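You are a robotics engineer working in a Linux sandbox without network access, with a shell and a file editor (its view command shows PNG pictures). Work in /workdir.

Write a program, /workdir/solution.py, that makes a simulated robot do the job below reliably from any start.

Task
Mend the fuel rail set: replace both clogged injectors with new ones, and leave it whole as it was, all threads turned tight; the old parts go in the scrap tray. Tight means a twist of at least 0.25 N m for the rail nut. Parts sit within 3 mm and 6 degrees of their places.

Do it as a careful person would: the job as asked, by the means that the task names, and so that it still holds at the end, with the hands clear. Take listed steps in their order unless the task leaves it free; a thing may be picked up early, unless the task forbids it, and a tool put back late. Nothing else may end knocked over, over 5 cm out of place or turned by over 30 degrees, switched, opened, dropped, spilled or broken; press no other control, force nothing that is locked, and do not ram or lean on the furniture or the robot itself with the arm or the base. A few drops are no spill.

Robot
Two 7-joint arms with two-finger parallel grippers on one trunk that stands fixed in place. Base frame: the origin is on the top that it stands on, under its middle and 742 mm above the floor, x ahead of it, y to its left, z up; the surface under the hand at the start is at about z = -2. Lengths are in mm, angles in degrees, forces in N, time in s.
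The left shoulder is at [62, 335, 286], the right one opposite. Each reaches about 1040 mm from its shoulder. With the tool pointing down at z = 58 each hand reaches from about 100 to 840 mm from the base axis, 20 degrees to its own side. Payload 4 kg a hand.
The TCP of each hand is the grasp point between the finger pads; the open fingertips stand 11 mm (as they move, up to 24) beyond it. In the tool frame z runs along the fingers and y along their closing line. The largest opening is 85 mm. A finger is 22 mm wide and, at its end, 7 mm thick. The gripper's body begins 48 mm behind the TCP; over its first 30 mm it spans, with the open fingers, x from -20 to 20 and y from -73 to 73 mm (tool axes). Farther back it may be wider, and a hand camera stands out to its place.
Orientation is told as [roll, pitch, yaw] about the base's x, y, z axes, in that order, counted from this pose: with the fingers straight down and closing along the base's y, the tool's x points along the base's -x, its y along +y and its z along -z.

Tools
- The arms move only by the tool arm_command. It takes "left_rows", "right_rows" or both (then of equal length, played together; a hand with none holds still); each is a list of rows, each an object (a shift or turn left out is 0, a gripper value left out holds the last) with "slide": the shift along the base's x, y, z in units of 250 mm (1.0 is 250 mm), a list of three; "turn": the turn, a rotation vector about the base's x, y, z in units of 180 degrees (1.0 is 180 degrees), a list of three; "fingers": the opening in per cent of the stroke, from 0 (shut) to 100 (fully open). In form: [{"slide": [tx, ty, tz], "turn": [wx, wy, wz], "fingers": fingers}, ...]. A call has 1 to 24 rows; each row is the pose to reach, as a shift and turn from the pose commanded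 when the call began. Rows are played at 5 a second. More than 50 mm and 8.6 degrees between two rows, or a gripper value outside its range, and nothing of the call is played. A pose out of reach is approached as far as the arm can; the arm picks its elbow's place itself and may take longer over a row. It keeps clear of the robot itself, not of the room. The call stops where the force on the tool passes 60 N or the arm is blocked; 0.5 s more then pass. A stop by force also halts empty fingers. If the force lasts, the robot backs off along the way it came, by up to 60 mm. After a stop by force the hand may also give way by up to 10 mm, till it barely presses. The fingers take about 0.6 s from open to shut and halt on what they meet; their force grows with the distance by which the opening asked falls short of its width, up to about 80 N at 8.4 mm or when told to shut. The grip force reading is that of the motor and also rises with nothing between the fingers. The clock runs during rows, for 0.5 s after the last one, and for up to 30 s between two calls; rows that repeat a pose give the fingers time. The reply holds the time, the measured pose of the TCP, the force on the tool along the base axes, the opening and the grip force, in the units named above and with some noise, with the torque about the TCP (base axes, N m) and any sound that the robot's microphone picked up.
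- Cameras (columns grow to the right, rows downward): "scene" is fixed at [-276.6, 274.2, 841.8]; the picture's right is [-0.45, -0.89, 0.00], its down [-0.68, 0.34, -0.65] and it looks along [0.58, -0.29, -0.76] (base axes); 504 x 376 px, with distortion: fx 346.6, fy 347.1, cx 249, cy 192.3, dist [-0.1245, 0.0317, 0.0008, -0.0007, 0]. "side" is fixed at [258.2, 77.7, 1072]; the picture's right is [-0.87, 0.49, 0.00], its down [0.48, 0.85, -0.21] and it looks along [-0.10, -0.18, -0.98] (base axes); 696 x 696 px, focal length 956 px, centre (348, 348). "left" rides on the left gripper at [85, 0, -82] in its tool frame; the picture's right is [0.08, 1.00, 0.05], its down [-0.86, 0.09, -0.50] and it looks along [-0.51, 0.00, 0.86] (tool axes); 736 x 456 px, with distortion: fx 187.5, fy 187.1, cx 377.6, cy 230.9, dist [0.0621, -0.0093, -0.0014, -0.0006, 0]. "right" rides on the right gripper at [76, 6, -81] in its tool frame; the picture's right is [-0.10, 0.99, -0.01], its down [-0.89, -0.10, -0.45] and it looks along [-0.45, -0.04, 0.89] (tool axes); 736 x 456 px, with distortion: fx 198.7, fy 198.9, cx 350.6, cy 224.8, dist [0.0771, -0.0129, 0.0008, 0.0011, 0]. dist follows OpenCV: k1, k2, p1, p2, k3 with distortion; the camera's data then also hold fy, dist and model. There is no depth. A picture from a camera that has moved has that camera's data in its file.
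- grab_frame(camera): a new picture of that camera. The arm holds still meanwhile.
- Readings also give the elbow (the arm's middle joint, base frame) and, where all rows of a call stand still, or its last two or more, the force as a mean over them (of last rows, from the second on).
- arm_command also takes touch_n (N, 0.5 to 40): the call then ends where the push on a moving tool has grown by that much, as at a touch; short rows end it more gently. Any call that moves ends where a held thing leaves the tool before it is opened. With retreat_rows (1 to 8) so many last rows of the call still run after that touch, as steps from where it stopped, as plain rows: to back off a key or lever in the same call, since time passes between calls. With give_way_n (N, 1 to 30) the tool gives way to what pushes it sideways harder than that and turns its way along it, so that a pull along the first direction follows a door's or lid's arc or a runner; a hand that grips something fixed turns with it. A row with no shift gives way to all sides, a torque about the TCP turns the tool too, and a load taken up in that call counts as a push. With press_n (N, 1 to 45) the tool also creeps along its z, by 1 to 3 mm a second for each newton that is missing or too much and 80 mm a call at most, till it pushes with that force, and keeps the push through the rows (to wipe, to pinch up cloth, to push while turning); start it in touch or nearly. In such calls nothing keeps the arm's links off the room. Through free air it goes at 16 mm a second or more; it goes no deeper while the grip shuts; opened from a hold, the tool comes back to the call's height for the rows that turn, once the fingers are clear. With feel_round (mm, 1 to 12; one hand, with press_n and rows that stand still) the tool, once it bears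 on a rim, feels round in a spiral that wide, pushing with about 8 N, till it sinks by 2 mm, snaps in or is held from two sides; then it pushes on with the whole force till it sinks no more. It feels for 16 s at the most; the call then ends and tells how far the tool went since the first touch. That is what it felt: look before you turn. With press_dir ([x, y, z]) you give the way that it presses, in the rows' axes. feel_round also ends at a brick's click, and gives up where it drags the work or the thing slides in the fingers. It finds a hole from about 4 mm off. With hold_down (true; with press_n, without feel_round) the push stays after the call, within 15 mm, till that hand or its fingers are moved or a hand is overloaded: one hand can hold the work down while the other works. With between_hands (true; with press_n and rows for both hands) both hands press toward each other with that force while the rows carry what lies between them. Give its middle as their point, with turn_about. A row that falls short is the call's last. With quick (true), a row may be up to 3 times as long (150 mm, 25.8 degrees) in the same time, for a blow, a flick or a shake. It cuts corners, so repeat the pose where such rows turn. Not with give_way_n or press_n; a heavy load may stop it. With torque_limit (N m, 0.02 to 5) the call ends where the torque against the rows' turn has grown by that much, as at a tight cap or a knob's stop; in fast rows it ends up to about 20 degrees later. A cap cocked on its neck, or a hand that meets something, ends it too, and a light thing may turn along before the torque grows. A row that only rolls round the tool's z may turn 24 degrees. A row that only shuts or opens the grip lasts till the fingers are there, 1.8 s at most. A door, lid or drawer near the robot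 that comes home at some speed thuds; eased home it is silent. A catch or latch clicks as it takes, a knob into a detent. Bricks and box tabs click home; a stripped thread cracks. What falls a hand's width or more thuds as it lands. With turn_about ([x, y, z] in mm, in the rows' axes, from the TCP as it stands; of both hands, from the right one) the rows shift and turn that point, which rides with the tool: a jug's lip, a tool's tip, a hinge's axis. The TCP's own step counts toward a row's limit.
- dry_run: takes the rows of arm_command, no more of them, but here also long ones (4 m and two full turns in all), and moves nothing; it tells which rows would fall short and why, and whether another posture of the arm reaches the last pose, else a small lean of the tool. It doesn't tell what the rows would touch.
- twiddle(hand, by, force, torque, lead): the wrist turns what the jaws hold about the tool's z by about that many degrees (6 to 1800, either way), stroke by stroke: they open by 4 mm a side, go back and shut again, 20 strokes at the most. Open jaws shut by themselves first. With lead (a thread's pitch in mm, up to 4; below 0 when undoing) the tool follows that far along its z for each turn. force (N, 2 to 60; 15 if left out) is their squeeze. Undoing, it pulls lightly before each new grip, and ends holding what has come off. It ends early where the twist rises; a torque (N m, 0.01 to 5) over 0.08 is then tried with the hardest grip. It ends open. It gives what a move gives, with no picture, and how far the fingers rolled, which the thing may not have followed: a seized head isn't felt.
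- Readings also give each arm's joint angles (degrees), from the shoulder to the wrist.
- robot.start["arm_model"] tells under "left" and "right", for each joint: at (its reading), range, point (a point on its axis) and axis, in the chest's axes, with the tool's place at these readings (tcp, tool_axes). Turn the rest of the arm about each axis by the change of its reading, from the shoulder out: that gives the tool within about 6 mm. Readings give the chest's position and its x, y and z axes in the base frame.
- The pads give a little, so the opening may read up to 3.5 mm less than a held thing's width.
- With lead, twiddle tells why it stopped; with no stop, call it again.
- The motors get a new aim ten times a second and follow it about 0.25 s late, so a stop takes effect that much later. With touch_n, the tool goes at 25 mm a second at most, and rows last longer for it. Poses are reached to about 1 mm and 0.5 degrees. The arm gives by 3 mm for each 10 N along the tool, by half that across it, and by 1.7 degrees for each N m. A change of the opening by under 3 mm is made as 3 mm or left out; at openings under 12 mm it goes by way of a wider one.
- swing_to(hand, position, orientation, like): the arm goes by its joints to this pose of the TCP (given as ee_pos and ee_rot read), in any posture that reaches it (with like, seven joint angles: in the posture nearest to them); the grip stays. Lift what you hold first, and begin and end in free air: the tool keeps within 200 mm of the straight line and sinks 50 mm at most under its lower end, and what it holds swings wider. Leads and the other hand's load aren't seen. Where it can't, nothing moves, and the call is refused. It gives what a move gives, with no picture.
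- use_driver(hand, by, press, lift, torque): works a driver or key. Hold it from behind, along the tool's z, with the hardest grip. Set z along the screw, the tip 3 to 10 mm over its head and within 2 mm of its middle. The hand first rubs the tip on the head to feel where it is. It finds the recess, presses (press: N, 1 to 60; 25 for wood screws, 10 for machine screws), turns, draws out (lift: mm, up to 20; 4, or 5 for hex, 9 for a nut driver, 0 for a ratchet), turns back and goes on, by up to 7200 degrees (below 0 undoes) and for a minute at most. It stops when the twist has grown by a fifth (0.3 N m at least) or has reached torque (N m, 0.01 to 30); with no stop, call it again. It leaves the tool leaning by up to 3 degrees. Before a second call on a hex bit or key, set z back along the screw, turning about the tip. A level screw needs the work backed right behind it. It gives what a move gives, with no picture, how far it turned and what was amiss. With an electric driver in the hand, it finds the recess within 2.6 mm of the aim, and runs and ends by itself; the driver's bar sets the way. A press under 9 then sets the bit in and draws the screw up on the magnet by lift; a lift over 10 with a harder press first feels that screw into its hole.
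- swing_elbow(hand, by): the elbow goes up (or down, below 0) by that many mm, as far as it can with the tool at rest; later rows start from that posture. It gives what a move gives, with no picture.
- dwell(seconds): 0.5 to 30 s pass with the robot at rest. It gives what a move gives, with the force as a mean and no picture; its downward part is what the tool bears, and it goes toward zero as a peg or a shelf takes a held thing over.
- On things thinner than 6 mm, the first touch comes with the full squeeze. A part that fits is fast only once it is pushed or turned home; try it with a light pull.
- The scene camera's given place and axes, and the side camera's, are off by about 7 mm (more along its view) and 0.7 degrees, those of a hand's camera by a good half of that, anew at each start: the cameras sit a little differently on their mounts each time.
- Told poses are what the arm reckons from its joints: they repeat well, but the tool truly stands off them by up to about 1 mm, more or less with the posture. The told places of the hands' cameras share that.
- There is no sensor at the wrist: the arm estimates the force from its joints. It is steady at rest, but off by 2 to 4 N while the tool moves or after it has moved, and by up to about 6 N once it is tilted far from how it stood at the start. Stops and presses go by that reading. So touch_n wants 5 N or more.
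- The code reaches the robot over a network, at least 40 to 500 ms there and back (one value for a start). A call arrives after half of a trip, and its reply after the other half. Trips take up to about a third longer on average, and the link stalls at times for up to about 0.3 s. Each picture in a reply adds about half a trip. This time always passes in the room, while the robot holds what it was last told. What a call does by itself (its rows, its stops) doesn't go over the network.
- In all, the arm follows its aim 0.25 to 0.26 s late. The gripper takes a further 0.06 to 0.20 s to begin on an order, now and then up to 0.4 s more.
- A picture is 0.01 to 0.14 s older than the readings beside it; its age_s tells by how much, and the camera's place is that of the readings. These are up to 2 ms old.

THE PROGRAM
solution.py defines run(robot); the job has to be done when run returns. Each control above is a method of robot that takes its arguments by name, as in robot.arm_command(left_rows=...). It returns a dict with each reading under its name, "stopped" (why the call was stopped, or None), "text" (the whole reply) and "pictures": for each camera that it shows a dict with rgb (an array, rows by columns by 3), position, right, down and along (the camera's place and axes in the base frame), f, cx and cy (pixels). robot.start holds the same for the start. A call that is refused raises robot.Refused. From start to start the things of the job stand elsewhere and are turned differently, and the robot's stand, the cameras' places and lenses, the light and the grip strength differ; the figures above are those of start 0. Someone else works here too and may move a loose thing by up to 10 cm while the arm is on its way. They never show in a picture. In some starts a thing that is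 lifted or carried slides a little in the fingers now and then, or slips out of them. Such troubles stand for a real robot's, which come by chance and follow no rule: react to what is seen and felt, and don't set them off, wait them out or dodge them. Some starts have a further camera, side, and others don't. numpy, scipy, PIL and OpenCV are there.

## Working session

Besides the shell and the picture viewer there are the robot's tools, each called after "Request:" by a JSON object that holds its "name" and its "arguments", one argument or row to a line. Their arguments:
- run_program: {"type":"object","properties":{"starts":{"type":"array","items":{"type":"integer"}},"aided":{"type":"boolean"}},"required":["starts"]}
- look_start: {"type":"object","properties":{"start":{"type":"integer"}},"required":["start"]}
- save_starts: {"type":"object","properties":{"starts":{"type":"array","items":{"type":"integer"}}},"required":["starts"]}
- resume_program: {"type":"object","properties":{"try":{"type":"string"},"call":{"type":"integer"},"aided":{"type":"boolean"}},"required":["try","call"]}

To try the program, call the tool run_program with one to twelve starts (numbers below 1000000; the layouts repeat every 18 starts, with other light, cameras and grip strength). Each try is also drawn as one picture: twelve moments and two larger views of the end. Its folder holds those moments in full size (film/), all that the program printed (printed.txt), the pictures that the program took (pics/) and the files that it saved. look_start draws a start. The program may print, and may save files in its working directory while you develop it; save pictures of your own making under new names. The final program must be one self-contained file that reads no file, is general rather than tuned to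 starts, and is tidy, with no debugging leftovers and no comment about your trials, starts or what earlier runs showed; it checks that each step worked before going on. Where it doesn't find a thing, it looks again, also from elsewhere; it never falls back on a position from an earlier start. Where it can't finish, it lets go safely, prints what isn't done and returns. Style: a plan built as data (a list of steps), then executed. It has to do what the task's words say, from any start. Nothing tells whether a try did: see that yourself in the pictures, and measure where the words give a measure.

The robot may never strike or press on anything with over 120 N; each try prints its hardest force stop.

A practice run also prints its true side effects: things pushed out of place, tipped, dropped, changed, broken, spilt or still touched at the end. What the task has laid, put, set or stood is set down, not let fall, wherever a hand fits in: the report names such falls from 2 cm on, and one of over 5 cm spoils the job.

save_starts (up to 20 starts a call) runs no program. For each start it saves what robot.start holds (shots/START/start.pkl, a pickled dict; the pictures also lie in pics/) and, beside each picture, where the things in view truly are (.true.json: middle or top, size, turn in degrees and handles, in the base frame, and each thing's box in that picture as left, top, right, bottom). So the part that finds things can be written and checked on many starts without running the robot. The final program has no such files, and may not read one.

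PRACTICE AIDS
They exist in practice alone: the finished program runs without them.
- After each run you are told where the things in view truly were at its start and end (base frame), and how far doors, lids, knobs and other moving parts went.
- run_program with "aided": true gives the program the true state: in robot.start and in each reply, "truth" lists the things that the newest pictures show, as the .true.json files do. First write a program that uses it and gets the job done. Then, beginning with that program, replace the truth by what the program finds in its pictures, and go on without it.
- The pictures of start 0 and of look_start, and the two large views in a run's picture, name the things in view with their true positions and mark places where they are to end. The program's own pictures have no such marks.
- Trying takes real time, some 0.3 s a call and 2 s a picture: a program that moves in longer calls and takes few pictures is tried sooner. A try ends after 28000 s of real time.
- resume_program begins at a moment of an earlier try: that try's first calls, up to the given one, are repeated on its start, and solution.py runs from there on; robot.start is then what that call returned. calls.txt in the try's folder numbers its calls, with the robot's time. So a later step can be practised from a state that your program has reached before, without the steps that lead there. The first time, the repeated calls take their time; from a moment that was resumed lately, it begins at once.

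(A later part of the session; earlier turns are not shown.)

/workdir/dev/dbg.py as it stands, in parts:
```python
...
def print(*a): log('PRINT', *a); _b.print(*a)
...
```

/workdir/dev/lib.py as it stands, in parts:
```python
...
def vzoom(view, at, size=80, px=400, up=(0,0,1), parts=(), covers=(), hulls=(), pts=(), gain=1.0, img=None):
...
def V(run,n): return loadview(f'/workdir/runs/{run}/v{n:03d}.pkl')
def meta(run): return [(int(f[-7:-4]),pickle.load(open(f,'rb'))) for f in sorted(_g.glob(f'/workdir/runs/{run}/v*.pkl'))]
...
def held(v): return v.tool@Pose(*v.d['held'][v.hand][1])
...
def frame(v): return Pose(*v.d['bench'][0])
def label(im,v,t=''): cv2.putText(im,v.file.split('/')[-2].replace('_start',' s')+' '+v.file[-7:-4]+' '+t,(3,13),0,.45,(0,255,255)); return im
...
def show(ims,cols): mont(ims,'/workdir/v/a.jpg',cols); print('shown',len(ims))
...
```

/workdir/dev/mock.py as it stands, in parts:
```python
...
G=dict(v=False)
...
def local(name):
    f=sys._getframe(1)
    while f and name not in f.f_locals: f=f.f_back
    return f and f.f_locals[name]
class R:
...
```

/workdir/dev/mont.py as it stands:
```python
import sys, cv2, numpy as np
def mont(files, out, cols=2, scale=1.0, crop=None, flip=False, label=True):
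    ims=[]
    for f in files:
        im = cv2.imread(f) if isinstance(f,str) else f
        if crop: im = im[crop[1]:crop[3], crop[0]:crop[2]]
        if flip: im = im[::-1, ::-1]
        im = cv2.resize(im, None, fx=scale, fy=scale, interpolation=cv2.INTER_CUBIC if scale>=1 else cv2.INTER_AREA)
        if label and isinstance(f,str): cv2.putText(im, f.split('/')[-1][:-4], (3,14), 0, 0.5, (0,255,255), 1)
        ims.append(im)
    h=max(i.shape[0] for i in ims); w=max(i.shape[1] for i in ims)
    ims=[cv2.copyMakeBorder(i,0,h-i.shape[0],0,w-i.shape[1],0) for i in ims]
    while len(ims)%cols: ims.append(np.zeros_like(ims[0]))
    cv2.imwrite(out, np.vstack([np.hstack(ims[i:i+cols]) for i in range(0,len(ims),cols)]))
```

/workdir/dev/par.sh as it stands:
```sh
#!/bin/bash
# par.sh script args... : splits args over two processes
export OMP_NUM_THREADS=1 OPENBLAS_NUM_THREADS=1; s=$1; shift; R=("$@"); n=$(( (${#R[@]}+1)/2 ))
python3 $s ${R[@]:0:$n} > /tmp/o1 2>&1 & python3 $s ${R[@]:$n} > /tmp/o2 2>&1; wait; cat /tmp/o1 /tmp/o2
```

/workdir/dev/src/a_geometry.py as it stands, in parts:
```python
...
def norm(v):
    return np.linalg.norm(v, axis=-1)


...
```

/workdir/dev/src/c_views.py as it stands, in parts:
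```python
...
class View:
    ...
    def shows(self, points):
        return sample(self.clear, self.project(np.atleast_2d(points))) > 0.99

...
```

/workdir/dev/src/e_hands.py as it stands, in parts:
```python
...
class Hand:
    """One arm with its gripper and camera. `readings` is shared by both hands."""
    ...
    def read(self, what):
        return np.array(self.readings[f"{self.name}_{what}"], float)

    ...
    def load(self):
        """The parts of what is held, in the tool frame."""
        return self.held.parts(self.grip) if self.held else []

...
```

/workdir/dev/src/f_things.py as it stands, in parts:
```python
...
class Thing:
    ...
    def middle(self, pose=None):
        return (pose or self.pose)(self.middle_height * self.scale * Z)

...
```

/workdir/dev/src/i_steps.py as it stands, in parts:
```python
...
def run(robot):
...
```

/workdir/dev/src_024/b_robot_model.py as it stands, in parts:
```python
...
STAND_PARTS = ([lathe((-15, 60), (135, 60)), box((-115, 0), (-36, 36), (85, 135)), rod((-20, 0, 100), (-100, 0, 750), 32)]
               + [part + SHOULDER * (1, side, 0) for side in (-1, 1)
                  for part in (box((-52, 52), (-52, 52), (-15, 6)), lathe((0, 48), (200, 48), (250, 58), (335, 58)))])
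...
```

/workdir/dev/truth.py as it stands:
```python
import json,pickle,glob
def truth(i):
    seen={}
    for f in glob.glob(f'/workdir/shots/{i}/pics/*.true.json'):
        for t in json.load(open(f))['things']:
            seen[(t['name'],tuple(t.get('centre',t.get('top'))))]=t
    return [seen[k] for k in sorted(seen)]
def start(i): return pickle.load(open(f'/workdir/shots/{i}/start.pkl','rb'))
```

Request:
{"name": "run_program", "arguments": {
  "starts": [54,57,58,59,60,61,63,64,65,66],
  "aided": true
}}

```text
start 54: the program ran to its end; ended at 1670 s after 819 calls; force stops 0; side effects: inj old was dropped, not set down; clogged injector was let fall 13 cm into its place; picture: runs/025_start54/film.png
truly, at the start (base frame, mm): fuel rail middle [235.0, -24.0, 115.0], turned -80.0 degrees; port injector middle [214.0, 76.0, 72.0], turned -80.0 degrees; port injector middle [225.0, 9.0, 72.0], turned -80.0 degrees; port injector middle [275.0, 149.0, 9.0], turned 42.0 degrees; port injector middle [33.0, 201.0, 7.0], turned -107.0 degrees; rail nut middle [210.0, 124.0, 133.0], turned -71.0 degrees; rail nut middle [261.0, -173.0, 132.0], turned -149.0 degrees; clogged injector middle [236.0, -59.0, 72.0], turned -80.0 degrees; clogged injector middle [248.0, -127.0, 72.0], turned -80.0 degrees; scrap tray inside top [292.0, -315.0, 2.0], turned 113.0 degrees; leaflet middle [484.0, 116.0, 128.0], turned -84.0 degrees; scrap tray middle [292.0, -315.0, 16.0], turned -67.0 degrees; leaflet middle [822.0, 104.0, 128.0], turned 83.0 degrees
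truly, at the end (base frame, mm): fuel rail middle [113.0, -76.0, 20.0], turned -82.0 degrees; port injector middle [214.0, 76.0, 72.0], turned -80.0 degrees; port injector middle [225.0, 9.0, 72.0], turned -80.0 degrees; port injector middle [236.0, -59.0, 72.0], turned -81.0 degrees; port injector middle [269.0, -9.0, 22.0], turned 24.0 degrees; rail nut middle [371.0, 475.0, 5.0], turned 58.0 degrees; rail nut middle [469.0, -249.0, 5.0], turned 16.0 degrees; clogged injector middle [307.0, -303.0, 11.0], turned 25.0 degrees; clogged injector middle [263.0, -277.0, 15.0], turned 83.0 degrees; scrap tray inside top [292.0, -315.0, 2.0], turned 113.0 degrees; scrap tray middle [292.0, -315.0, 16.0], turned -67.0 degrees
Trouble in the step 'take off the first rail nut': the nut slipped out of the left hand.
Trouble in the step 'take off the second rail nut': the nut slipped out of the right hand.
Trouble in the step 'take off the rail': the rail slipped out of the right hand.
Trouble in the step 'scrap the first clogged injector': the injector slipped out of the right hand.
Trouble in the step 'scrap the second clogged injector': the injector slipped out of the right hand.
A clogged injector has fallen into the tray, where no hand fits round it.
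Trouble in the step 'fit the second new injector': the injector slipped out of the left hand.
Trouble in the step 'fit the second new injector': the fingers did not shut on the injector.
Trouble in the step 'fit the second new injector': there is no pose with room enough.
Trouble in the step 'fit the second new injector': the injector is nowhere to be seen.
Trouble in the step 'fit the second new injector': there is no pose with room enough.
Trouble in the step 'fit the second new injector': the fingers did not shut on the injector.
Trouble in the step 'fit the second new injector': there is no pose with room enough.
Trouble in the step 'fit the second new injector': there is no pose with room enough.
Not done: fit the second new injector; put the rail back; screw the first rail nut on tight; screw the second rail nut on tight.

start 57: the program ran to its end; ended at 2908 s after 1617 calls; force stops 0; side effects: inj nut on the floor; inj rail was dropped, not set down; inj was dropped, not set down; inj nut was dropped, not set down; inj old was dropped, not set down; picture: runs/025_start57/film.png
truly, at the start (base frame, mm): fuel rail middle [279.0, 81.0, 125.0], turned -81.0 degrees; port injector middle [199.0, 425.0, 4.0], turned 126.0 degrees; port injector middle [267.0, 118.0, 77.0], turned -81.0 degrees; port injector middle [184.0, 56.0, 6.0], turned -36.0 degrees; port injector middle [293.0, -34.0, 77.0], turned -81.0 degrees; rail nut middle [251.0, 247.0, 143.0], turned -81.0 degrees; rail nut middle [307.0, -86.0, 143.0], turned -81.0 degrees; clogged injector middle [280.0, 42.0, 77.0], turned -81.0 degrees; clogged injector middle [255.0, 194.0, 77.0], turned -81.0 degrees; scrap tray inside top [326.0, -189.0, -1.0], turned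 98.0 degrees; scrap tray middle [326.0, -189.0, 14.0], turned -82.0 degrees; leaflet middle [515.0, 225.0, 129.0], turned -82.0 degrees
truly, at the end (base frame, mm): fuel rail middle [279.0, 81.0, 125.0], turned -80.0 degrees; port injector middle [255.0, 194.0, 77.0], turned -82.0 degrees; port injector middle [267.0, 118.0, 77.0], turned -81.0 degrees; port injector middle [280.0, 42.0, 77.0], turned -82.0 degrees; port injector middle [293.0, -34.0, 77.0], turned -81.0 degrees; rail nut middle [251.0, 247.0, 143.0], turned -35.0 degrees; rail nut middle [-908.0, 1273.0, -732.0], turned -142.0 degrees; clogged injector middle [321.0, -187.0, 9.0], turned 132.0 degrees; clogged injector middle [357.0, -228.0, 9.0], turned 27.0 degrees; scrap tray inside top [341.0, -219.0, -1.0], turned 102.0 degrees
Trouble in the step 'take off the second rail nut': the nut slipped out of the right hand.
Trouble in the step 'scrap the first clogged injector': the injector slipped out of the left hand.
Trouble in the step 'fit the first new injector': the injector slipped out of the left hand.
Trouble in the step 'fit the second new injector': the injector slipped out of the right hand.
Trouble in the step 'put the rail back': the rail slipped out of the left hand.
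Trouble in the step 'screw the first rail nut on tight': the nut slipped out of the left hand.
Trouble in the step 'screw the second rail nut on tight': the nut slipped out of the right hand.
Trouble in the step 'screw the second rail nut on tight': the nut is nowhere to be seen.
Trouble in the step 'screw the second rail nut on tight': the nut is nowhere to be seen.
Trouble in the step 'screw the second rail nut on tight': the nut is nowhere to be seen.
Trouble in the step 'screw the second rail nut on tight': the nut is nowhere to be seen.
Trouble in the step 'screw the second rail nut on tight': the nut is nowhere to be seen.
Trouble in the step 'screw the second rail nut on tight': the nut is nowhere to be seen.
Trouble in the step 'screw the second rail nut on tight': the nut is nowhere to be seen.
Not done: screw the second rail nut on tight.

start 58: the program ran to its end; ended at 703 s after 301 calls; force stops 0; side effects: none; picture: runs/025_start58/film.png
truly, at the start (base frame, mm): fuel rail middle [218.0, 64.0, 112.0], turned -80.0 degrees; port injector middle [83.0, 145.0, 7.0], turned 3.0 degrees; port injector middle [208.0, 97.0, 70.0], turned -80.0 degrees; port injector middle [219.0, 31.0, 70.0], turned -80.0 degrees; port injector middle [102.0, 230.0, 10.0], turned 154.0 degrees; rail nut middle [193.0, 209.0, 128.0], turned -80.0 degrees; rail nut middle [242.0, -80.0, 129.0], turned 126.0 degrees; clogged injector middle [197.0, 162.0, 70.0], turned -80.0 degrees; clogged injector middle [230.0, -35.0, 70.0], turned -80.0 degrees; scrap tray inside top [272.0, -199.0, 3.0], turned 87.0 degrees; leaflet middle [493.0, 42.0, 125.0], turned -74.0 degrees; scrap tray middle [272.0, -199.0, 17.0], turned -93.0 degrees
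truly, at the end (base frame, mm): 
Trouble in the step 'take off the first rail nut': the nut slipped out of the right hand.
Trouble in the step 'take off the first rail nut': the nut is no longer where it was.
Trouble in the step 'take off the first rail nut': the nut is no longer where it was.
Trouble in the step 'take off the first rail nut': the nut is no longer where it was.
Trouble in the step 'take off the first rail nut': the nut is no longer where it was.
Trouble in the step 'take off the first rail nut': the nut is no longer where it was.
Trouble in the step 'take off the first rail nut': the nut is no longer where it was.
Trouble in the step 'take off the first rail nut': the nut is no longer where it was.
Not done: take off the first rail nut; take off the second rail nut; take off the rail; scrap the first clogged injector; scrap the second clogged injector; fit the first new injector; fit the second new injector; put the rail back; screw the first rail nut on tight; screw the second rail nut on tight.

start 59: the program ran to its end; ended at 2350 s after 1077 calls; force stops 0; side effects: inj old was dropped, not set down; clogged injector was let fall 7 cm into its place; picture: runs/025_start59/film.png
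truly, at the start (base frame, mm): fuel rail middle [284.0, 93.0, 110.0], turned -90.0 degrees; port injector middle [199.0, 6.0, 5.0], turned -137.0 degrees; port injector middle [279.0, 127.0, 68.0], turned -90.0 degrees; port injector middle [280.0, 60.0, 68.0], turned -90.0 degrees; port injector middle [199.0, 400.0, 5.0], turned 60.0 degrees; rail nut middle [284.0, 240.0, 125.0], turned -90.0 degrees; rail nut middle [284.0, -53.0, 127.0], turned -80.0 degrees; clogged injector middle [279.0, 194.0, 68.0], turned -90.0 degrees; clogged injector middle [280.0, -7.0, 68.0], turned -90.0 degrees; scrap tray inside top [292.0, -177.0, 1.0], turned 100.0 degrees; scrap tray middle [292.0, -177.0, 15.0], turned -80.0 degrees; leaflet middle [568.0, 124.0, 124.0], turned -100.0 degrees
truly, at the end (base frame, mm): fuel rail middle [284.0, 94.0, 110.0], turned -90.0 degrees; port injector middle [280.0, -7.0, 68.0], turned -91.0 degrees; port injector middle [279.0, 127.0, 68.0], turned -90.0 degrees; port injector middle [280.0, 60.0, 68.0], turned -90.0 degrees; port injector middle [279.0, 194.0, 68.0], turned -90.0 degrees; rail nut middle [284.0, 240.0, 125.0], turned 87.0 degrees; rail nut middle [284.0, -53.0, 125.0], turned 136.0 degrees; clogged injector middle [318.0, -170.0, 11.0], turned 75.0 degrees; clogged injector middle [293.0, -183.0, 12.0], turned -107.0 degrees; scrap tray inside top [297.0, -177.0, 1.0], turned 100.0 degrees
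Trouble in the step 'take off the first rail nut': the nut slipped out of the left hand.
Trouble in the step 'take off the first rail nut': the nut is no longer where it was.
Trouble in the step 'take off the second rail nut': the nut slipped out of the right hand.
Trouble in the step 'scrap the first clogged injector': the injector slipped out of the left hand.
Trouble in the step 'fit the first new injector': the injector slipped out of the right hand.
Trouble in the step 'fit the first new injector': the injector slipped out of the right hand.
Trouble in the step 'fit the first new injector': the right arm finds no way to its place.
Trouble in the step 'fit the first new injector': the fingers did not shut on the injector.
Trouble in the step 'fit the first new injector': there is no room for the right hand at its place.
Trouble in the step 'fit the first new injector': the injector slipped out of the left hand.
Trouble in the step 'put the rail back': the rail slipped out of the left hand.
Trouble in the step 'screw the first rail nut on tight': the nut slipped out of the left hand.
The fuel rail set is mended.

start 60: the program ran to its end; ended at 1644 s after 902 calls; force stops 0; side effects: none; picture: runs/025_start60/film.png
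truly, at the start (base frame, mm): fuel rail middle [274.0, 70.0, 116.0], turned -83.0 degrees; port injector middle [88.0, 174.0, 3.0], turned -41.0 degrees; port injector middle [167.0, 49.0, 2.0], turned -43.0 degrees; port injector middle [274.0, 33.0, 70.0], turned -83.0 degrees; port injector middle [283.0, -39.0, 70.0], turned -83.0 degrees; rail nut middle [255.0, 228.0, 133.0], turned 71.0 degrees; rail nut middle [294.0, -88.0, 135.0], turned 139.0 degrees; clogged injector middle [265.0, 105.0, 70.0], turned -83.0 degrees; clogged injector middle [256.0, 177.0, 70.0], turned -83.0 degrees; scrap tray inside top [319.0, -214.0, -3.0], turned 89.0 degrees; leaflet middle [545.0, 180.0, 129.0], turned -83.0 degrees; scrap tray middle [319.0, -214.0, 11.0], turned -91.0 degrees
truly, at the end (base frame, mm): fuel rail middle [274.0, 70.0, 116.0], turned -83.0 degrees; port injector middle [88.0, 174.0, 3.0], turned -41.0 degrees; port injector middle [167.0, 49.0, 2.0], turned -43.0 degrees; port injector middle [274.0, 33.0, 70.0], turned -83.0 degrees; port injector middle [283.0, -39.0, 70.0], turned -83.0 degrees; rail nut middle [446.0, 499.0, 0.0], turned 92.0 degrees; rail nut middle [345.0, -58.0, 3.0], turned -83.0 degrees; clogged injector middle [265.0, 105.0, 70.0], turned -83.0 degrees; clogged injector middle [256.0, 177.0, 70.0], turned -83.0 degrees; scrap tray inside top [319.0, -214.0, -3.0], turned 89.0 degrees
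Trouble in the step 'take off the second rail nut': the nut slipped out of the right hand.
Trouble in the step 'take off the second rail nut': the nut is nowhere to be seen.
Trouble in the step 'take off the second rail nut': the nut is nowhere to be seen.
Trouble in the step 'take off the second rail nut': the nut is nowhere to be seen.
Trouble in the step 'take off the second rail nut': the nut is nowhere to be seen.
Trouble in the step 'take off the second rail nut': the nut is nowhere to be seen.
Trouble in the step 'take off the second rail nut': the nut is nowhere to be seen.
Trouble in the step 'take off the second rail nut': the nut is nowhere to be seen.
Not done: take off the second rail nut; take off the rail; scrap the first clogged injector; scrap the second clogged injector; fit the first new injector; fit the second new injector; put the rail back; screw the first rail nut on tight; screw the second rail nut on tight.

start 61: the program ran to its end; ended at 2068 s after 1067 calls; force stops 0; side effects: inj old was dropped, not set down; clogged injector was let fall 9 cm into its place; picture: runs/025_start61/film.png
truly, at the start (base frame, mm): fuel rail middle [266.0, 42.0, 108.0], turned -78.0 degrees; port injector middle [346.0, 344.0, 3.0], turned -165.0 degrees; port injector middle [254.0, 74.0, 66.0], turned -78.0 degrees; port injector middle [185.0, 173.0, 7.0], turned -153.0 degrees; port injector middle [283.0, -57.0, 66.0], turned -78.0 degrees; rail nut middle [234.0, 186.0, 124.0], turned -78.0 degrees; rail nut middle [298.0, -102.0, 127.0], turned 47.0 degrees; clogged injector middle [269.0, 8.0, 66.0], turned -78.0 degrees; clogged injector middle [240.0, 139.0, 66.0], turned -78.0 degrees; scrap tray inside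 top [311.0, -264.0, -2.0], turned 88.0 degrees; leaflet middle [498.0, 63.0, 120.0], turned -73.0 degrees; scrap tray middle [311.0, -264.0, 12.0], turned -92.0 degrees
truly, at the end (base frame, mm): fuel rail middle [496.0, -375.0, 16.0], turned -152.0 degrees; port injector middle [346.0, 344.0, 3.0], turned -165.0 degrees; port injector middle [254.0, 74.0, 66.0], turned -78.0 degrees; port injector middle [185.0, 173.0, 7.0], turned -153.0 degrees; port injector middle [283.0, -57.0, 66.0], turned -78.0 degrees; rail nut middle [121.0, 76.0, 1.0], turned -25.0 degrees; rail nut middle [471.0, -275.0, 1.0], turned 25.0 degrees; clogged injector middle [269.0, 8.0, 66.0], turned -78.0 degrees; clogged injector middle [299.0, 119.0, 11.0], turned 53.0 degrees; scrap tray inside top [311.0, -264.0, -2.0], turned 88.0 degrees
Trouble in the step 'take off the first rail nut': the nut slipped out of the left hand.
Trouble in the step 'scrap the first clogged injector': the injector slipped out of the left hand.
Trouble in the step 'scrap the first clogged injector': the injector is nowhere to be seen.
Trouble in the step 'scrap the first clogged injector': the injector is nowhere to be seen.
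Trouble in the step 'scrap the first clogged injector': the injector is nowhere to be seen.
Trouble in the step 'scrap the first clogged injector': the injector is nowhere to be seen.
Trouble in the step 'scrap the first clogged injector': the injector is nowhere to be seen.
Trouble in the step 'scrap the first clogged injector': the injector is nowhere to be seen.
Trouble in the step 'scrap the first clogged injector': the fingers did not shut on the injector.
Not done: scrap the first clogged injector; scrap the second clogged injector; fit the first new injector; fit the second new injector; put the rail back; screw the first rail nut on tight; screw the second rail nut on tight.

start 63: the program ran to its end; ended at 1611 s after 831 calls; force stops 0; side effects: none; picture: runs/025_start63/film.png
truly, at the start (base frame, mm): fuel rail middle [235.0, 112.0, 108.0], turned -95.0 degrees; port injector middle [153.0, 315.0, 1.0], turned -80.0 degrees; port injector middle [233.0, 146.0, 65.0], turned -95.0 degrees; port injector middle [415.0, 294.0, 1.0], turned -53.0 degrees; port injector middle [221.0, 11.0, 65.0], turned -95.0 degrees; rail nut middle [248.0, 260.0, 123.0], turned -95.0 degrees; rail nut middle [222.0, -36.0, 125.0], turned -95.0 degrees; clogged injector middle [227.0, 79.0, 65.0], turned -95.0 degrees; clogged injector middle [239.0, 213.0, 65.0], turned -95.0 degrees; scrap tray inside top [192.0, -180.0, -3.0], turned 91.0 degrees; leaflet middle [496.0, 4.0, 129.0], turned -106.0 degrees
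truly, at the end (base frame, mm): fuel rail middle [235.0, 112.0, 108.0], turned -95.0 degrees; port injector middle [154.0, 317.0, 1.0], turned -87.0 degrees; port injector middle [233.0, 146.0, 65.0], turned -95.0 degrees; port injector middle [415.0, 294.0, 1.0], turned -53.0 degrees; port injector middle [221.0, 11.0, 65.0], turned -95.0 degrees; rail nut middle [127.0, 300.0, 4.0], turned 61.0 degrees; rail nut middle [222.0, -36.0, 125.0], turned -95.0 degrees; clogged injector middle [227.0, 79.0, 65.0], turned -95.0 degrees; clogged injector middle [239.0, 213.0, 65.0], turned -95.0 degrees; scrap tray inside top [192.0, -180.0, -3.0], turned 91.0 degrees
Trouble in the step 'take off the first rail nut': the nut slipped out of the right hand.
Trouble in the step 'take off the first rail nut': the nut is nowhere to be seen.
Trouble in the step 'take off the first rail nut': the nut is nowhere to be seen.
Trouble in the step 'take off the first rail nut': the nut is nowhere to be seen.
Trouble in the step 'take off the first rail nut': the nut is nowhere to be seen.
Trouble in the step 'take off the first rail nut': the nut is nowhere to be seen.
Trouble in the step 'take off the first rail nut': the nut is nowhere to be seen.
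Trouble in the step 'take off the first rail nut': the nut is nowhere to be seen.
Not done: take off the first rail nut; take off the second rail nut; take off the rail; scrap the first clogged injector; scrap the second clogged injector; fit the first new injector; fit the second new injector; put the rail back; screw the first rail nut on tight; screw the second rail nut on tight.

start 64: the program ran to its end; ended at 1876 s after 958 calls; force stops 0; side effects: none; picture: runs/025_start64/film.png
truly, at the start (base frame, mm): fuel rail middle [273.0, -94.0, 113.0], turned -101.0 degrees; port injector middle [287.0, 6.0, 71.0], turned -101.0 degrees; port injector middle [274.0, -60.0, 71.0], turned -101.0 degrees; port injector middle [140.0, -6.0, 8.0], turned -70.0 degrees; port injector middle [420.0, 133.0, 8.0], turned -180.0 degrees; rail nut middle [300.0, 50.0, 129.0], turned -101.0 degrees; rail nut middle [245.0, -238.0, 129.0], turned -101.0 degrees; clogged injector middle [262.0, -126.0, 71.0], turned -101.0 degrees; clogged injector middle [249.0, -191.0, 71.0], turned -101.0 degrees; scrap tray inside top [194.0, -382.0, 4.0], turned 83.0 degrees; leaflet middle [577.0, -71.0, 142.0], turned -100.0 degrees; scrap tray middle [194.0, -382.0, 18.0], turned -97.0 degrees
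truly, at the end (base frame, mm): fuel rail middle [273.0, -93.0, 113.0], turned -101.0 degrees; port injector middle [287.0, 6.0, 71.0], turned -101.0 degrees; port injector middle [274.0, -60.0, 71.0], turned -101.0 degrees; port injector middle [262.0, -126.0, 71.0], turned -99.0 degrees; port injector middle [249.0, -191.0, 71.0], turned -101.0 degrees; rail nut middle [300.0, 50.0, 129.0], turned -95.0 degrees; rail nut middle [245.0, -238.0, 129.0], turned 127.0 degrees; clogged injector middle [206.0, -428.0, 13.0], turned 109.0 degrees; clogged injector middle [159.0, -401.0, 13.0], turned 20.0 degrees; scrap tray inside top [194.0, -382.0, 4.0], turned 83.0 degrees; scrap tray middle [194.0, -382.0, 18.0], turned -97.0 degrees
Trouble in the step 'take off the first rail nut': the nut slipped out of the left hand.
Trouble in the step 'take off the second rail nut': the nut slipped out of the right hand.
Trouble in the step 'fit the first new injector': the injector slipped out of the left hand.
Trouble in the step 'screw the first rail nut on tight': the nut slipped out of the left hand.
Trouble in the step 'screw the second rail nut on tight': the nut slipped out of the left hand.
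The fuel rail set is mended.

start 65: the program ran to its end; ended at 1506 s after 823 calls; force stops 0; side effects: inj nut on the floor; picture: runs/025_start65/film.png
truly, at the start (base frame, mm): fuel rail middle [282.0, -42.0, 121.0], turned -89.0 degrees; port injector middle [124.0, 214.0, 3.0], turned -110.0 degrees; port injector middle [277.0, -4.0, 73.0], turned -89.0 degrees; port injector middle [277.0, -81.0, 73.0], turned -89.0 degrees; port injector middle [417.0, 124.0, 1.0], turned 55.0 degrees; rail nut middle [280.0, 125.0, 139.0], turned -89.0 degrees; rail nut middle [284.0, -210.0, 139.0], turned 84.0 degrees; clogged injector middle [276.0, 72.0, 73.0], turned -89.0 degrees; clogged injector middle [278.0, -157.0, 73.0], turned -89.0 degrees; scrap tray inside top [154.0, -76.0, -4.0], turned -180.0 degrees; leaflet middle [573.0, -48.0, 114.0], turned -87.0 degrees
truly, at the end (base frame, mm): fuel rail middle [282.0, -42.0, 121.0], turned -89.0 degrees; port injector middle [124.0, 214.0, 3.0], turned -110.0 degrees; port injector middle [277.0, -4.0, 73.0], turned -89.0 degrees; port injector middle [277.0, -81.0, 73.0], turned -89.0 degrees; port injector middle [417.0, 124.0, 1.0], turned 55.0 degrees; rail nut middle [472.0, 275.0, -1.0], turned 92.0 degrees; rail nut middle [1358.0, -2710.0, -735.0], turned 95.0 degrees; clogged injector middle [276.0, 72.0, 73.0], turned -89.0 degrees; clogged injector middle [278.0, -157.0, 73.0], turned -89.0 degrees; scrap tray inside top [154.0, -76.0, -4.0], turned -180.0 degrees
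Trouble in the step 'take off the second rail nut': the nut slipped out of the right hand.
Trouble in the step 'take off the second rail nut': the nut is nowhere to be seen.
Trouble in the step 'take off the second rail nut': the nut is nowhere to be seen.
Trouble in the step 'take off the second rail nut': the nut is nowhere to be seen.
Trouble in the step 'take off the second rail nut': the nut is nowhere to be seen.
Trouble in the step 'take off the second rail nut': the nut is nowhere to be seen.
Trouble in the step 'take off the second rail nut': the nut is nowhere to be seen.
Trouble in the step 'take off the second rail nut': the nut is nowhere to be seen.
Not done: take off the second rail nut; take off the rail; scrap the first clogged injector; scrap the second clogged injector; fit the first new injector; fit the second new injector; put the rail back; screw the first rail nut on tight; screw the second rail nut on tight.

start 66: the program ran to its end; ended at 2599 s after 1109 calls; force stops 0; side effects: none; picture: runs/025_start66/film.png
truly, at the start (base frame, mm): fuel rail middle [284.0, 51.0, 110.0], turned -97.0 degrees; port injector middle [293.0, 153.0, 68.0], turned -97.0 degrees; port injector middle [225.0, 383.0, 4.0], turned 68.0 degrees; port injector middle [275.0, 18.0, 68.0], turned -97.0 degrees; port injector middle [156.0, 96.0, 5.0], turned 35.0 degrees; rail nut middle [303.0, 199.0, 126.0], turned -97.0 degrees; rail nut middle [265.0, -97.0, 126.0], turned -97.0 degrees; clogged injector middle [284.0, 86.0, 68.0], turned -97.0 degrees; clogged injector middle [266.0, -49.0, 68.0], turned -97.0 degrees; scrap tray inside top [238.0, -247.0, -1.0], turned 96.0 degrees; leaflet middle [580.0, 136.0, 133.0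], turned -91.0 degrees; scrap tray middle [238.0, -247.0, 13.0], turned -84.0 degrees
truly, at the end (base frame, mm): fuel rail middle [284.0, 52.0, 110.0], turned -97.0 degrees; port injector middle [293.0, 153.0, 68.0], turned -97.0 degrees; port injector middle [284.0, 86.0, 68.0], turned -98.0 degrees; port injector middle [275.0, 18.0, 68.0], turned -97.0 degrees; port injector middle [266.0, -49.0, 68.0], turned -98.0 degrees; rail nut middle [303.0, 199.0, 126.0], turned -66.0 degrees; rail nut middle [265.0, -97.0, 126.0], turned -115.0 degrees; clogged injector middle [272.0, -272.0, 10.0], turned 159.0 degrees; clogged injector middle [253.0, -215.0, 8.0], turned 68.0 degrees; scrap tray inside top [238.0, -247.0, -1.0], turned 96.0 degrees
Trouble in the step 'take off the first rail nut': the nut slipped out of the left hand.
Trouble in the step 'take off the first rail nut': the nut is no longer where it was.
Trouble in the step 'take off the first rail nut': the nut is no longer where it was.
Trouble in the step 'take off the first rail nut': the nut is no longer where it was.
Trouble in the step 'take off the first rail nut': the nut is no longer where it was.
Trouble in the step 'fit the first new injector': the injector slipped out of the right hand.
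Trouble in the step 'fit the second new injector': the injector slipped out of the right hand.
Trouble in the step 'put the rail back': the rail slipped out of the left hand.
Trouble in the step 'screw the first rail nut on tight': the nut slipped out of the left hand.
Trouble in the step 'screw the first rail nut on tight': the fingers met something on their way to the nut.
Trouble in the step 'screw the first rail nut on tight': the fingers met something on their way to the nut.
Trouble in the step 'screw the first rail nut on tight': the fingers met something on their way to the nut.
Trouble in the step 'screw the first rail nut on tight': the fingers met something on their way to the nut.
Trouble in the step 'screw the first rail nut on tight': the fingers met something on their way to the nut.
Trouble in the step 'screw the first rail nut on tight': the fingers met something on their way to the nut.
Trouble in the step 'screw the second rail nut on tight': the nut slipped out of the right hand.
The fuel rail set is mended.
```

```bash
cd /workdir/dev && cat > t17.py <<'E'
from lib import *
ims=[]
def best(r,c,k,size,who='',first=0):
    c=np.array(c,float); L=[]
    for n,d in meta(r):
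        if n>first and who in d['who'] and any(norm(c-t.get('centre',(0,0,999)))<12 for t in d['truth'] or []):
            v=V(r,n)
            if v.shows(c).all(): L.append((norm(v.camera.at-c),n))
    L.sort(); print(r,[(round(a),b) for a,b in L[:8]])
    for D,n in L[:k]: v=V(r,n); ims.append(label(vzoom(v,c,size,260,gain=1.3),v,'%d'%D))
best('025_start58',(298,-60,6),2,120,'pick_up')
best('025_start60',(345,-58,3),5,160)
best('025_start63',(127,300,4),3,160)
best('025_start61',(299,119,11),5,200)
best('025_start54',(269,-9,22),5,200)
show(ims,5)
E
python3 t17.py; for r in 58 66; do grep -E "SEE nut|PRINT" ../runs/025_start$r/log.txt | sed 's/  */ /g; s/cpu.*//; s/Trouble in the step//' | cut -c1-130 | sed -n 3,12p; done
```

```text
025_start58 []
025_start60 [(215, 165), (234, 200), (255, 62), (256, 163), (261, 171), (264, 168), (265, 170), (265, 164)]
025_start63 [(258, 22), (267, 21), (307, 19), (313, 78), (317, 182), (321, 94), (328, 13), (328, 122)]
025_start61 [(182, 102), (185, 230), (198, 161), (203, 190), (206, 160), (207, 220), (208, 125), (208, 156)]
025_start54 [(188, 83), (193, 128), (212, 156), (217, 89), (218, 101), (220, 137), (220, 103), (221, 147)]
shown 18
 277.2 #113 PRINT  'take off the first rail nut': the nut slipped out of the right hand.
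 306.6 #126 SEE nut find match 0.24 [390.1 64. 91.6] yaw 180.0 tilt 180.0 
 332.8 #136 SEE nut find match 0.95 [ 261.9 -114. 1.9] yaw 180.0 tilt 180.0 
 345.5 #142 SEE nut find match 0.87 [ 263.9 -113.5 5.5] yaw 180.0 tilt 180.0 
 364.0 #149 SEE nut fit match 0.50 [ 263.3 -113.5 3.8] yaw 180.0 tilt 180.0 
 364.0 #149 SEE nut fit match 0.16 [ 263.4 -113.5 3.7] yaw 180.0 tilt 180.0 
 364.0 #149 PRINT  'take off the first rail nut': the nut is no longer where it was.
 391.3 #161 SEE nut find match 0.92 [ 263.1 -112.8 2. ] yaw 180.0 tilt 180.0 
 409.9 #168 SEE nut fit match 0.44 [ 263.4 -113.2 3.5] yaw 180.0 tilt 180.0 
 409.9 #168 SEE nut fit match 0.00 [ 263.4 -113. 3.4] yaw 180.0 tilt 180.0 
 288.6 #103 PRINT  'take off the first rail nut': the nut slipped out of the left hand.
 307.2 #113 SEE nut find match 0.55 [788.4 589.4 4.1] yaw 0.0 tilt 90.0 | err [474.4 233.4 2.1] yaw -108.0 tilt 180 
 331.8 #120 SEE nut find match 0.97 [313.2 354.7 -1.6] yaw 180.0 tilt 180.0 | err [-0.8 -1.3 -3.6] yaw -108.0 tilt 180 
 342.9 #126 SEE nut find match 0.86 [313.8 355.7 0.6] yaw 180.0 tilt 180.0 | err [-0.2 -0.3 -1.4] yaw -108.0 tilt 180 
 352.2 #130 SEE nut fit match 0.54 [314.1 355.7 1.4] yaw 180.0 tilt 180.0 | err [ 0.1 -0.3 -0.6] yaw -108.0 tilt 180 
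 352.2 #130 SEE nut fit match 0.00 [313.8 355.1 1.1] yaw 180.0 tilt 180.0 | err [-0.2 -0.9 -0.9] yaw -108.0 tilt 180 
 352.2 #130 PRINT  'take off the first rail nut': the nut is no longer where it was.
 367.6 #139 SEE nut find match 0.97 [313.8 355.6 0.6] yaw 180.0 tilt 180.0 | err [-0.2 -0.4 -1.4] yaw -108.0 tilt 180 
 375.6 #143 SEE nut fit match 0.60 [314.1 355.7 1.7] yaw 180.0 tilt 180.0 | err [ 0.1 -0.3 -0.3] yaw -108.0 tilt 180 
 375.6 #143 SEE nut fit match 0.00 [313.8 355.3 1.6] yaw 180.0 tilt 180.0 | err [-0.2 -0.7 -0.4] yaw -108.0 tilt 180 
```

View /workdir/v/a.jpg

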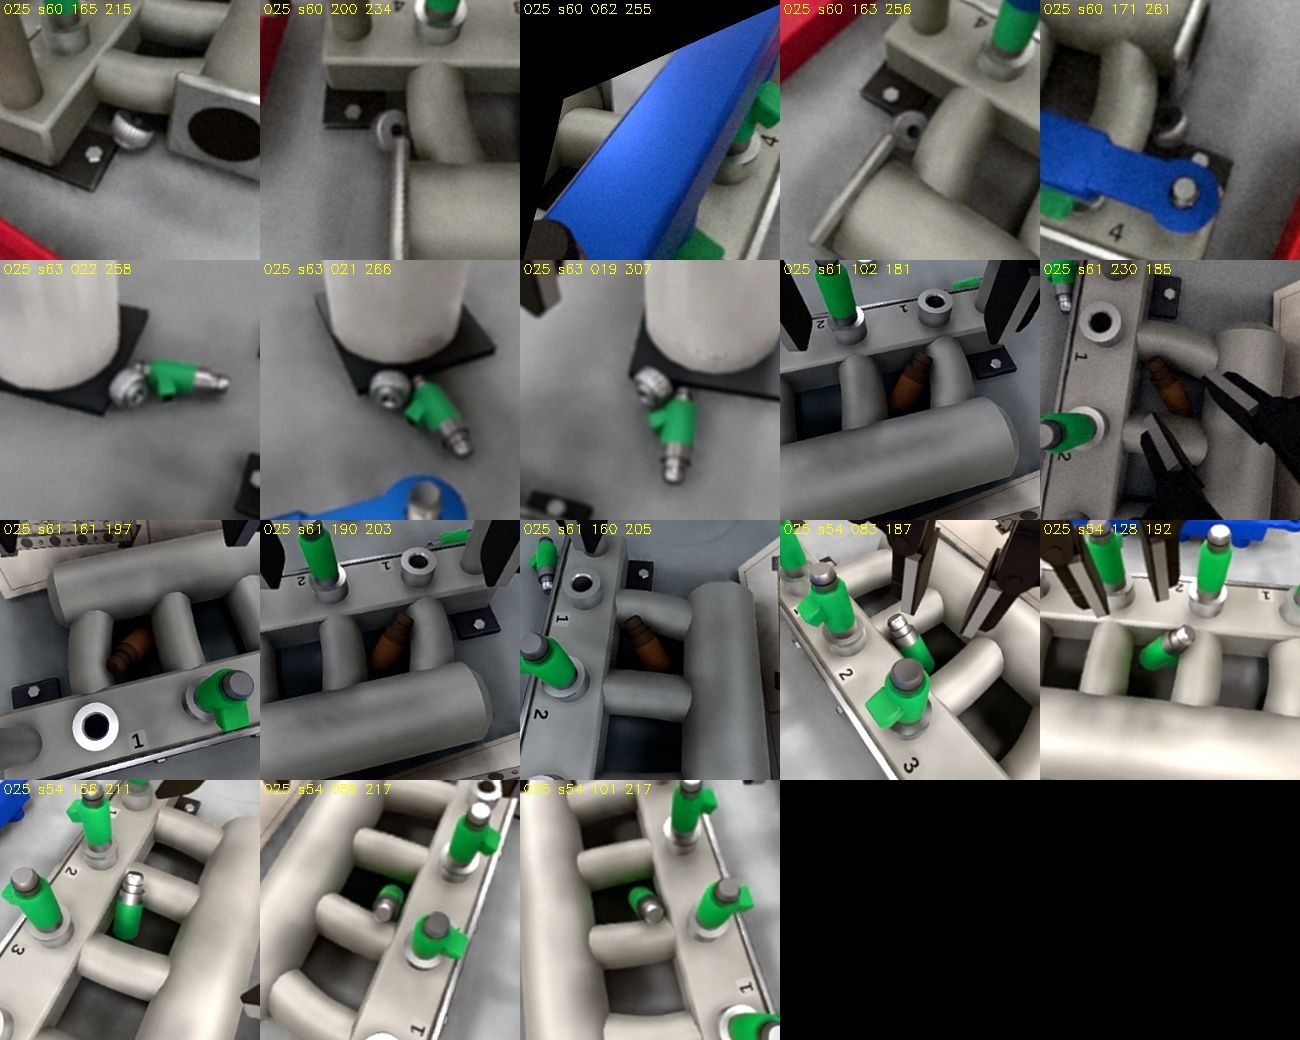

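```bash
cd /workdir/dev && cat mock_extra.py; cat > t24.py <<'E'
import sys; A=sys.argv[1:]; sys.argv=['x']
src=open('mock.py').read().split("if __name__")[0]; exec(src)
_f=Hand.follow; P=[]
def follow(s,poses):
    if s.held: P.append((G['i'],local('title'),s.held.name,np.array([G['b'].frame.local(s.held.middle(p@s.grip))/G['b'].scale for p in [s.aim]+poses])))
    _f(s,poses)
Hand.follow=follow
for i in map(int,A):
    r=R(i); G.update(i=i,log=[],r=r); t=time.time(); run(r); print(i,round(r.t),round(time.time()-t),*r.notes)
    pickle.dump(([p for p in P if p[0]==i],[G['b'].frame.local(p)/G['b'].scale for p in G['b'].parts([])+STAND_PARTS]),open('/tmp/carry_%d.pkl'%i,'wb'))
E
cat > t25.py <<'E'
from lib import *
import collections
ims=[]; S=collections.defaultdict(lambda:np.zeros(4))
for i in range(18):
    P,parts=pickle.load(open('/tmp/carry_%d.pkl'%i,'rb')); im=np.full((230,400,3),255,np.uint8); px=lambda p:np.int32(np.stack([200+p[:,0]/3,115-p[:,1]/3],1))
    for p in parts: cv2.polylines(im,[cv2.convexHull(px(p))],True,(150,150,150))
    for _,t,n,p in P:
        k=t.split()[0]+n; cv2.polylines(im,[px(p)],False,dict(takenut=(0,0,255),screwnut=(255,0,255),takerail=(255,0,0),putrail=(255,200,0),scrapinjector=(0,100,150),fitinjector=(0,180,0))[k],1,cv2.LINE_AA)
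        p=p[1:]; S[k]+=(len(p),np.sum((abs(p[:,0])<165)&(p[:,1]>15)&(p[:,1]<115)),np.sum((abs(p[:,0])<175)&(abs(p[:,1]+7)<22)),p[:,2].sum())
    ims.append(im)
for k,s in S.items(): print(k,'rows %.0f wells %.1f row %.1f height %.0f'%(*s[:3]/18,s[3]/s[0]))
show(ims[:12],3)
E
./par.sh t24.py $(seq 0 17) | grep -c mended; python3 t25.py
```

```text
_se=Hand.search
def search(s,*a):
    t=time.time(); r=_se(s,*a); G['r'].notes.append('S%s/%.0fs'%(r and len(r),time.time()-t)); return r
Hand.search=search
18
takenut rows 46 wells 2.0 row 6.6 height 171
takerail rows 24 wells 2.8 row 5.1 height 217
scrapinjector rows 74 wells 4.9 row 10.1 height 152
fitinjector rows 114 wells 11.2 row 32.3 height 220
putrail rows 23 wells 2.8 row 7.9 height 239
screwnut rows 51 wells 2.2 row 11.0 height 181
shown 12
```

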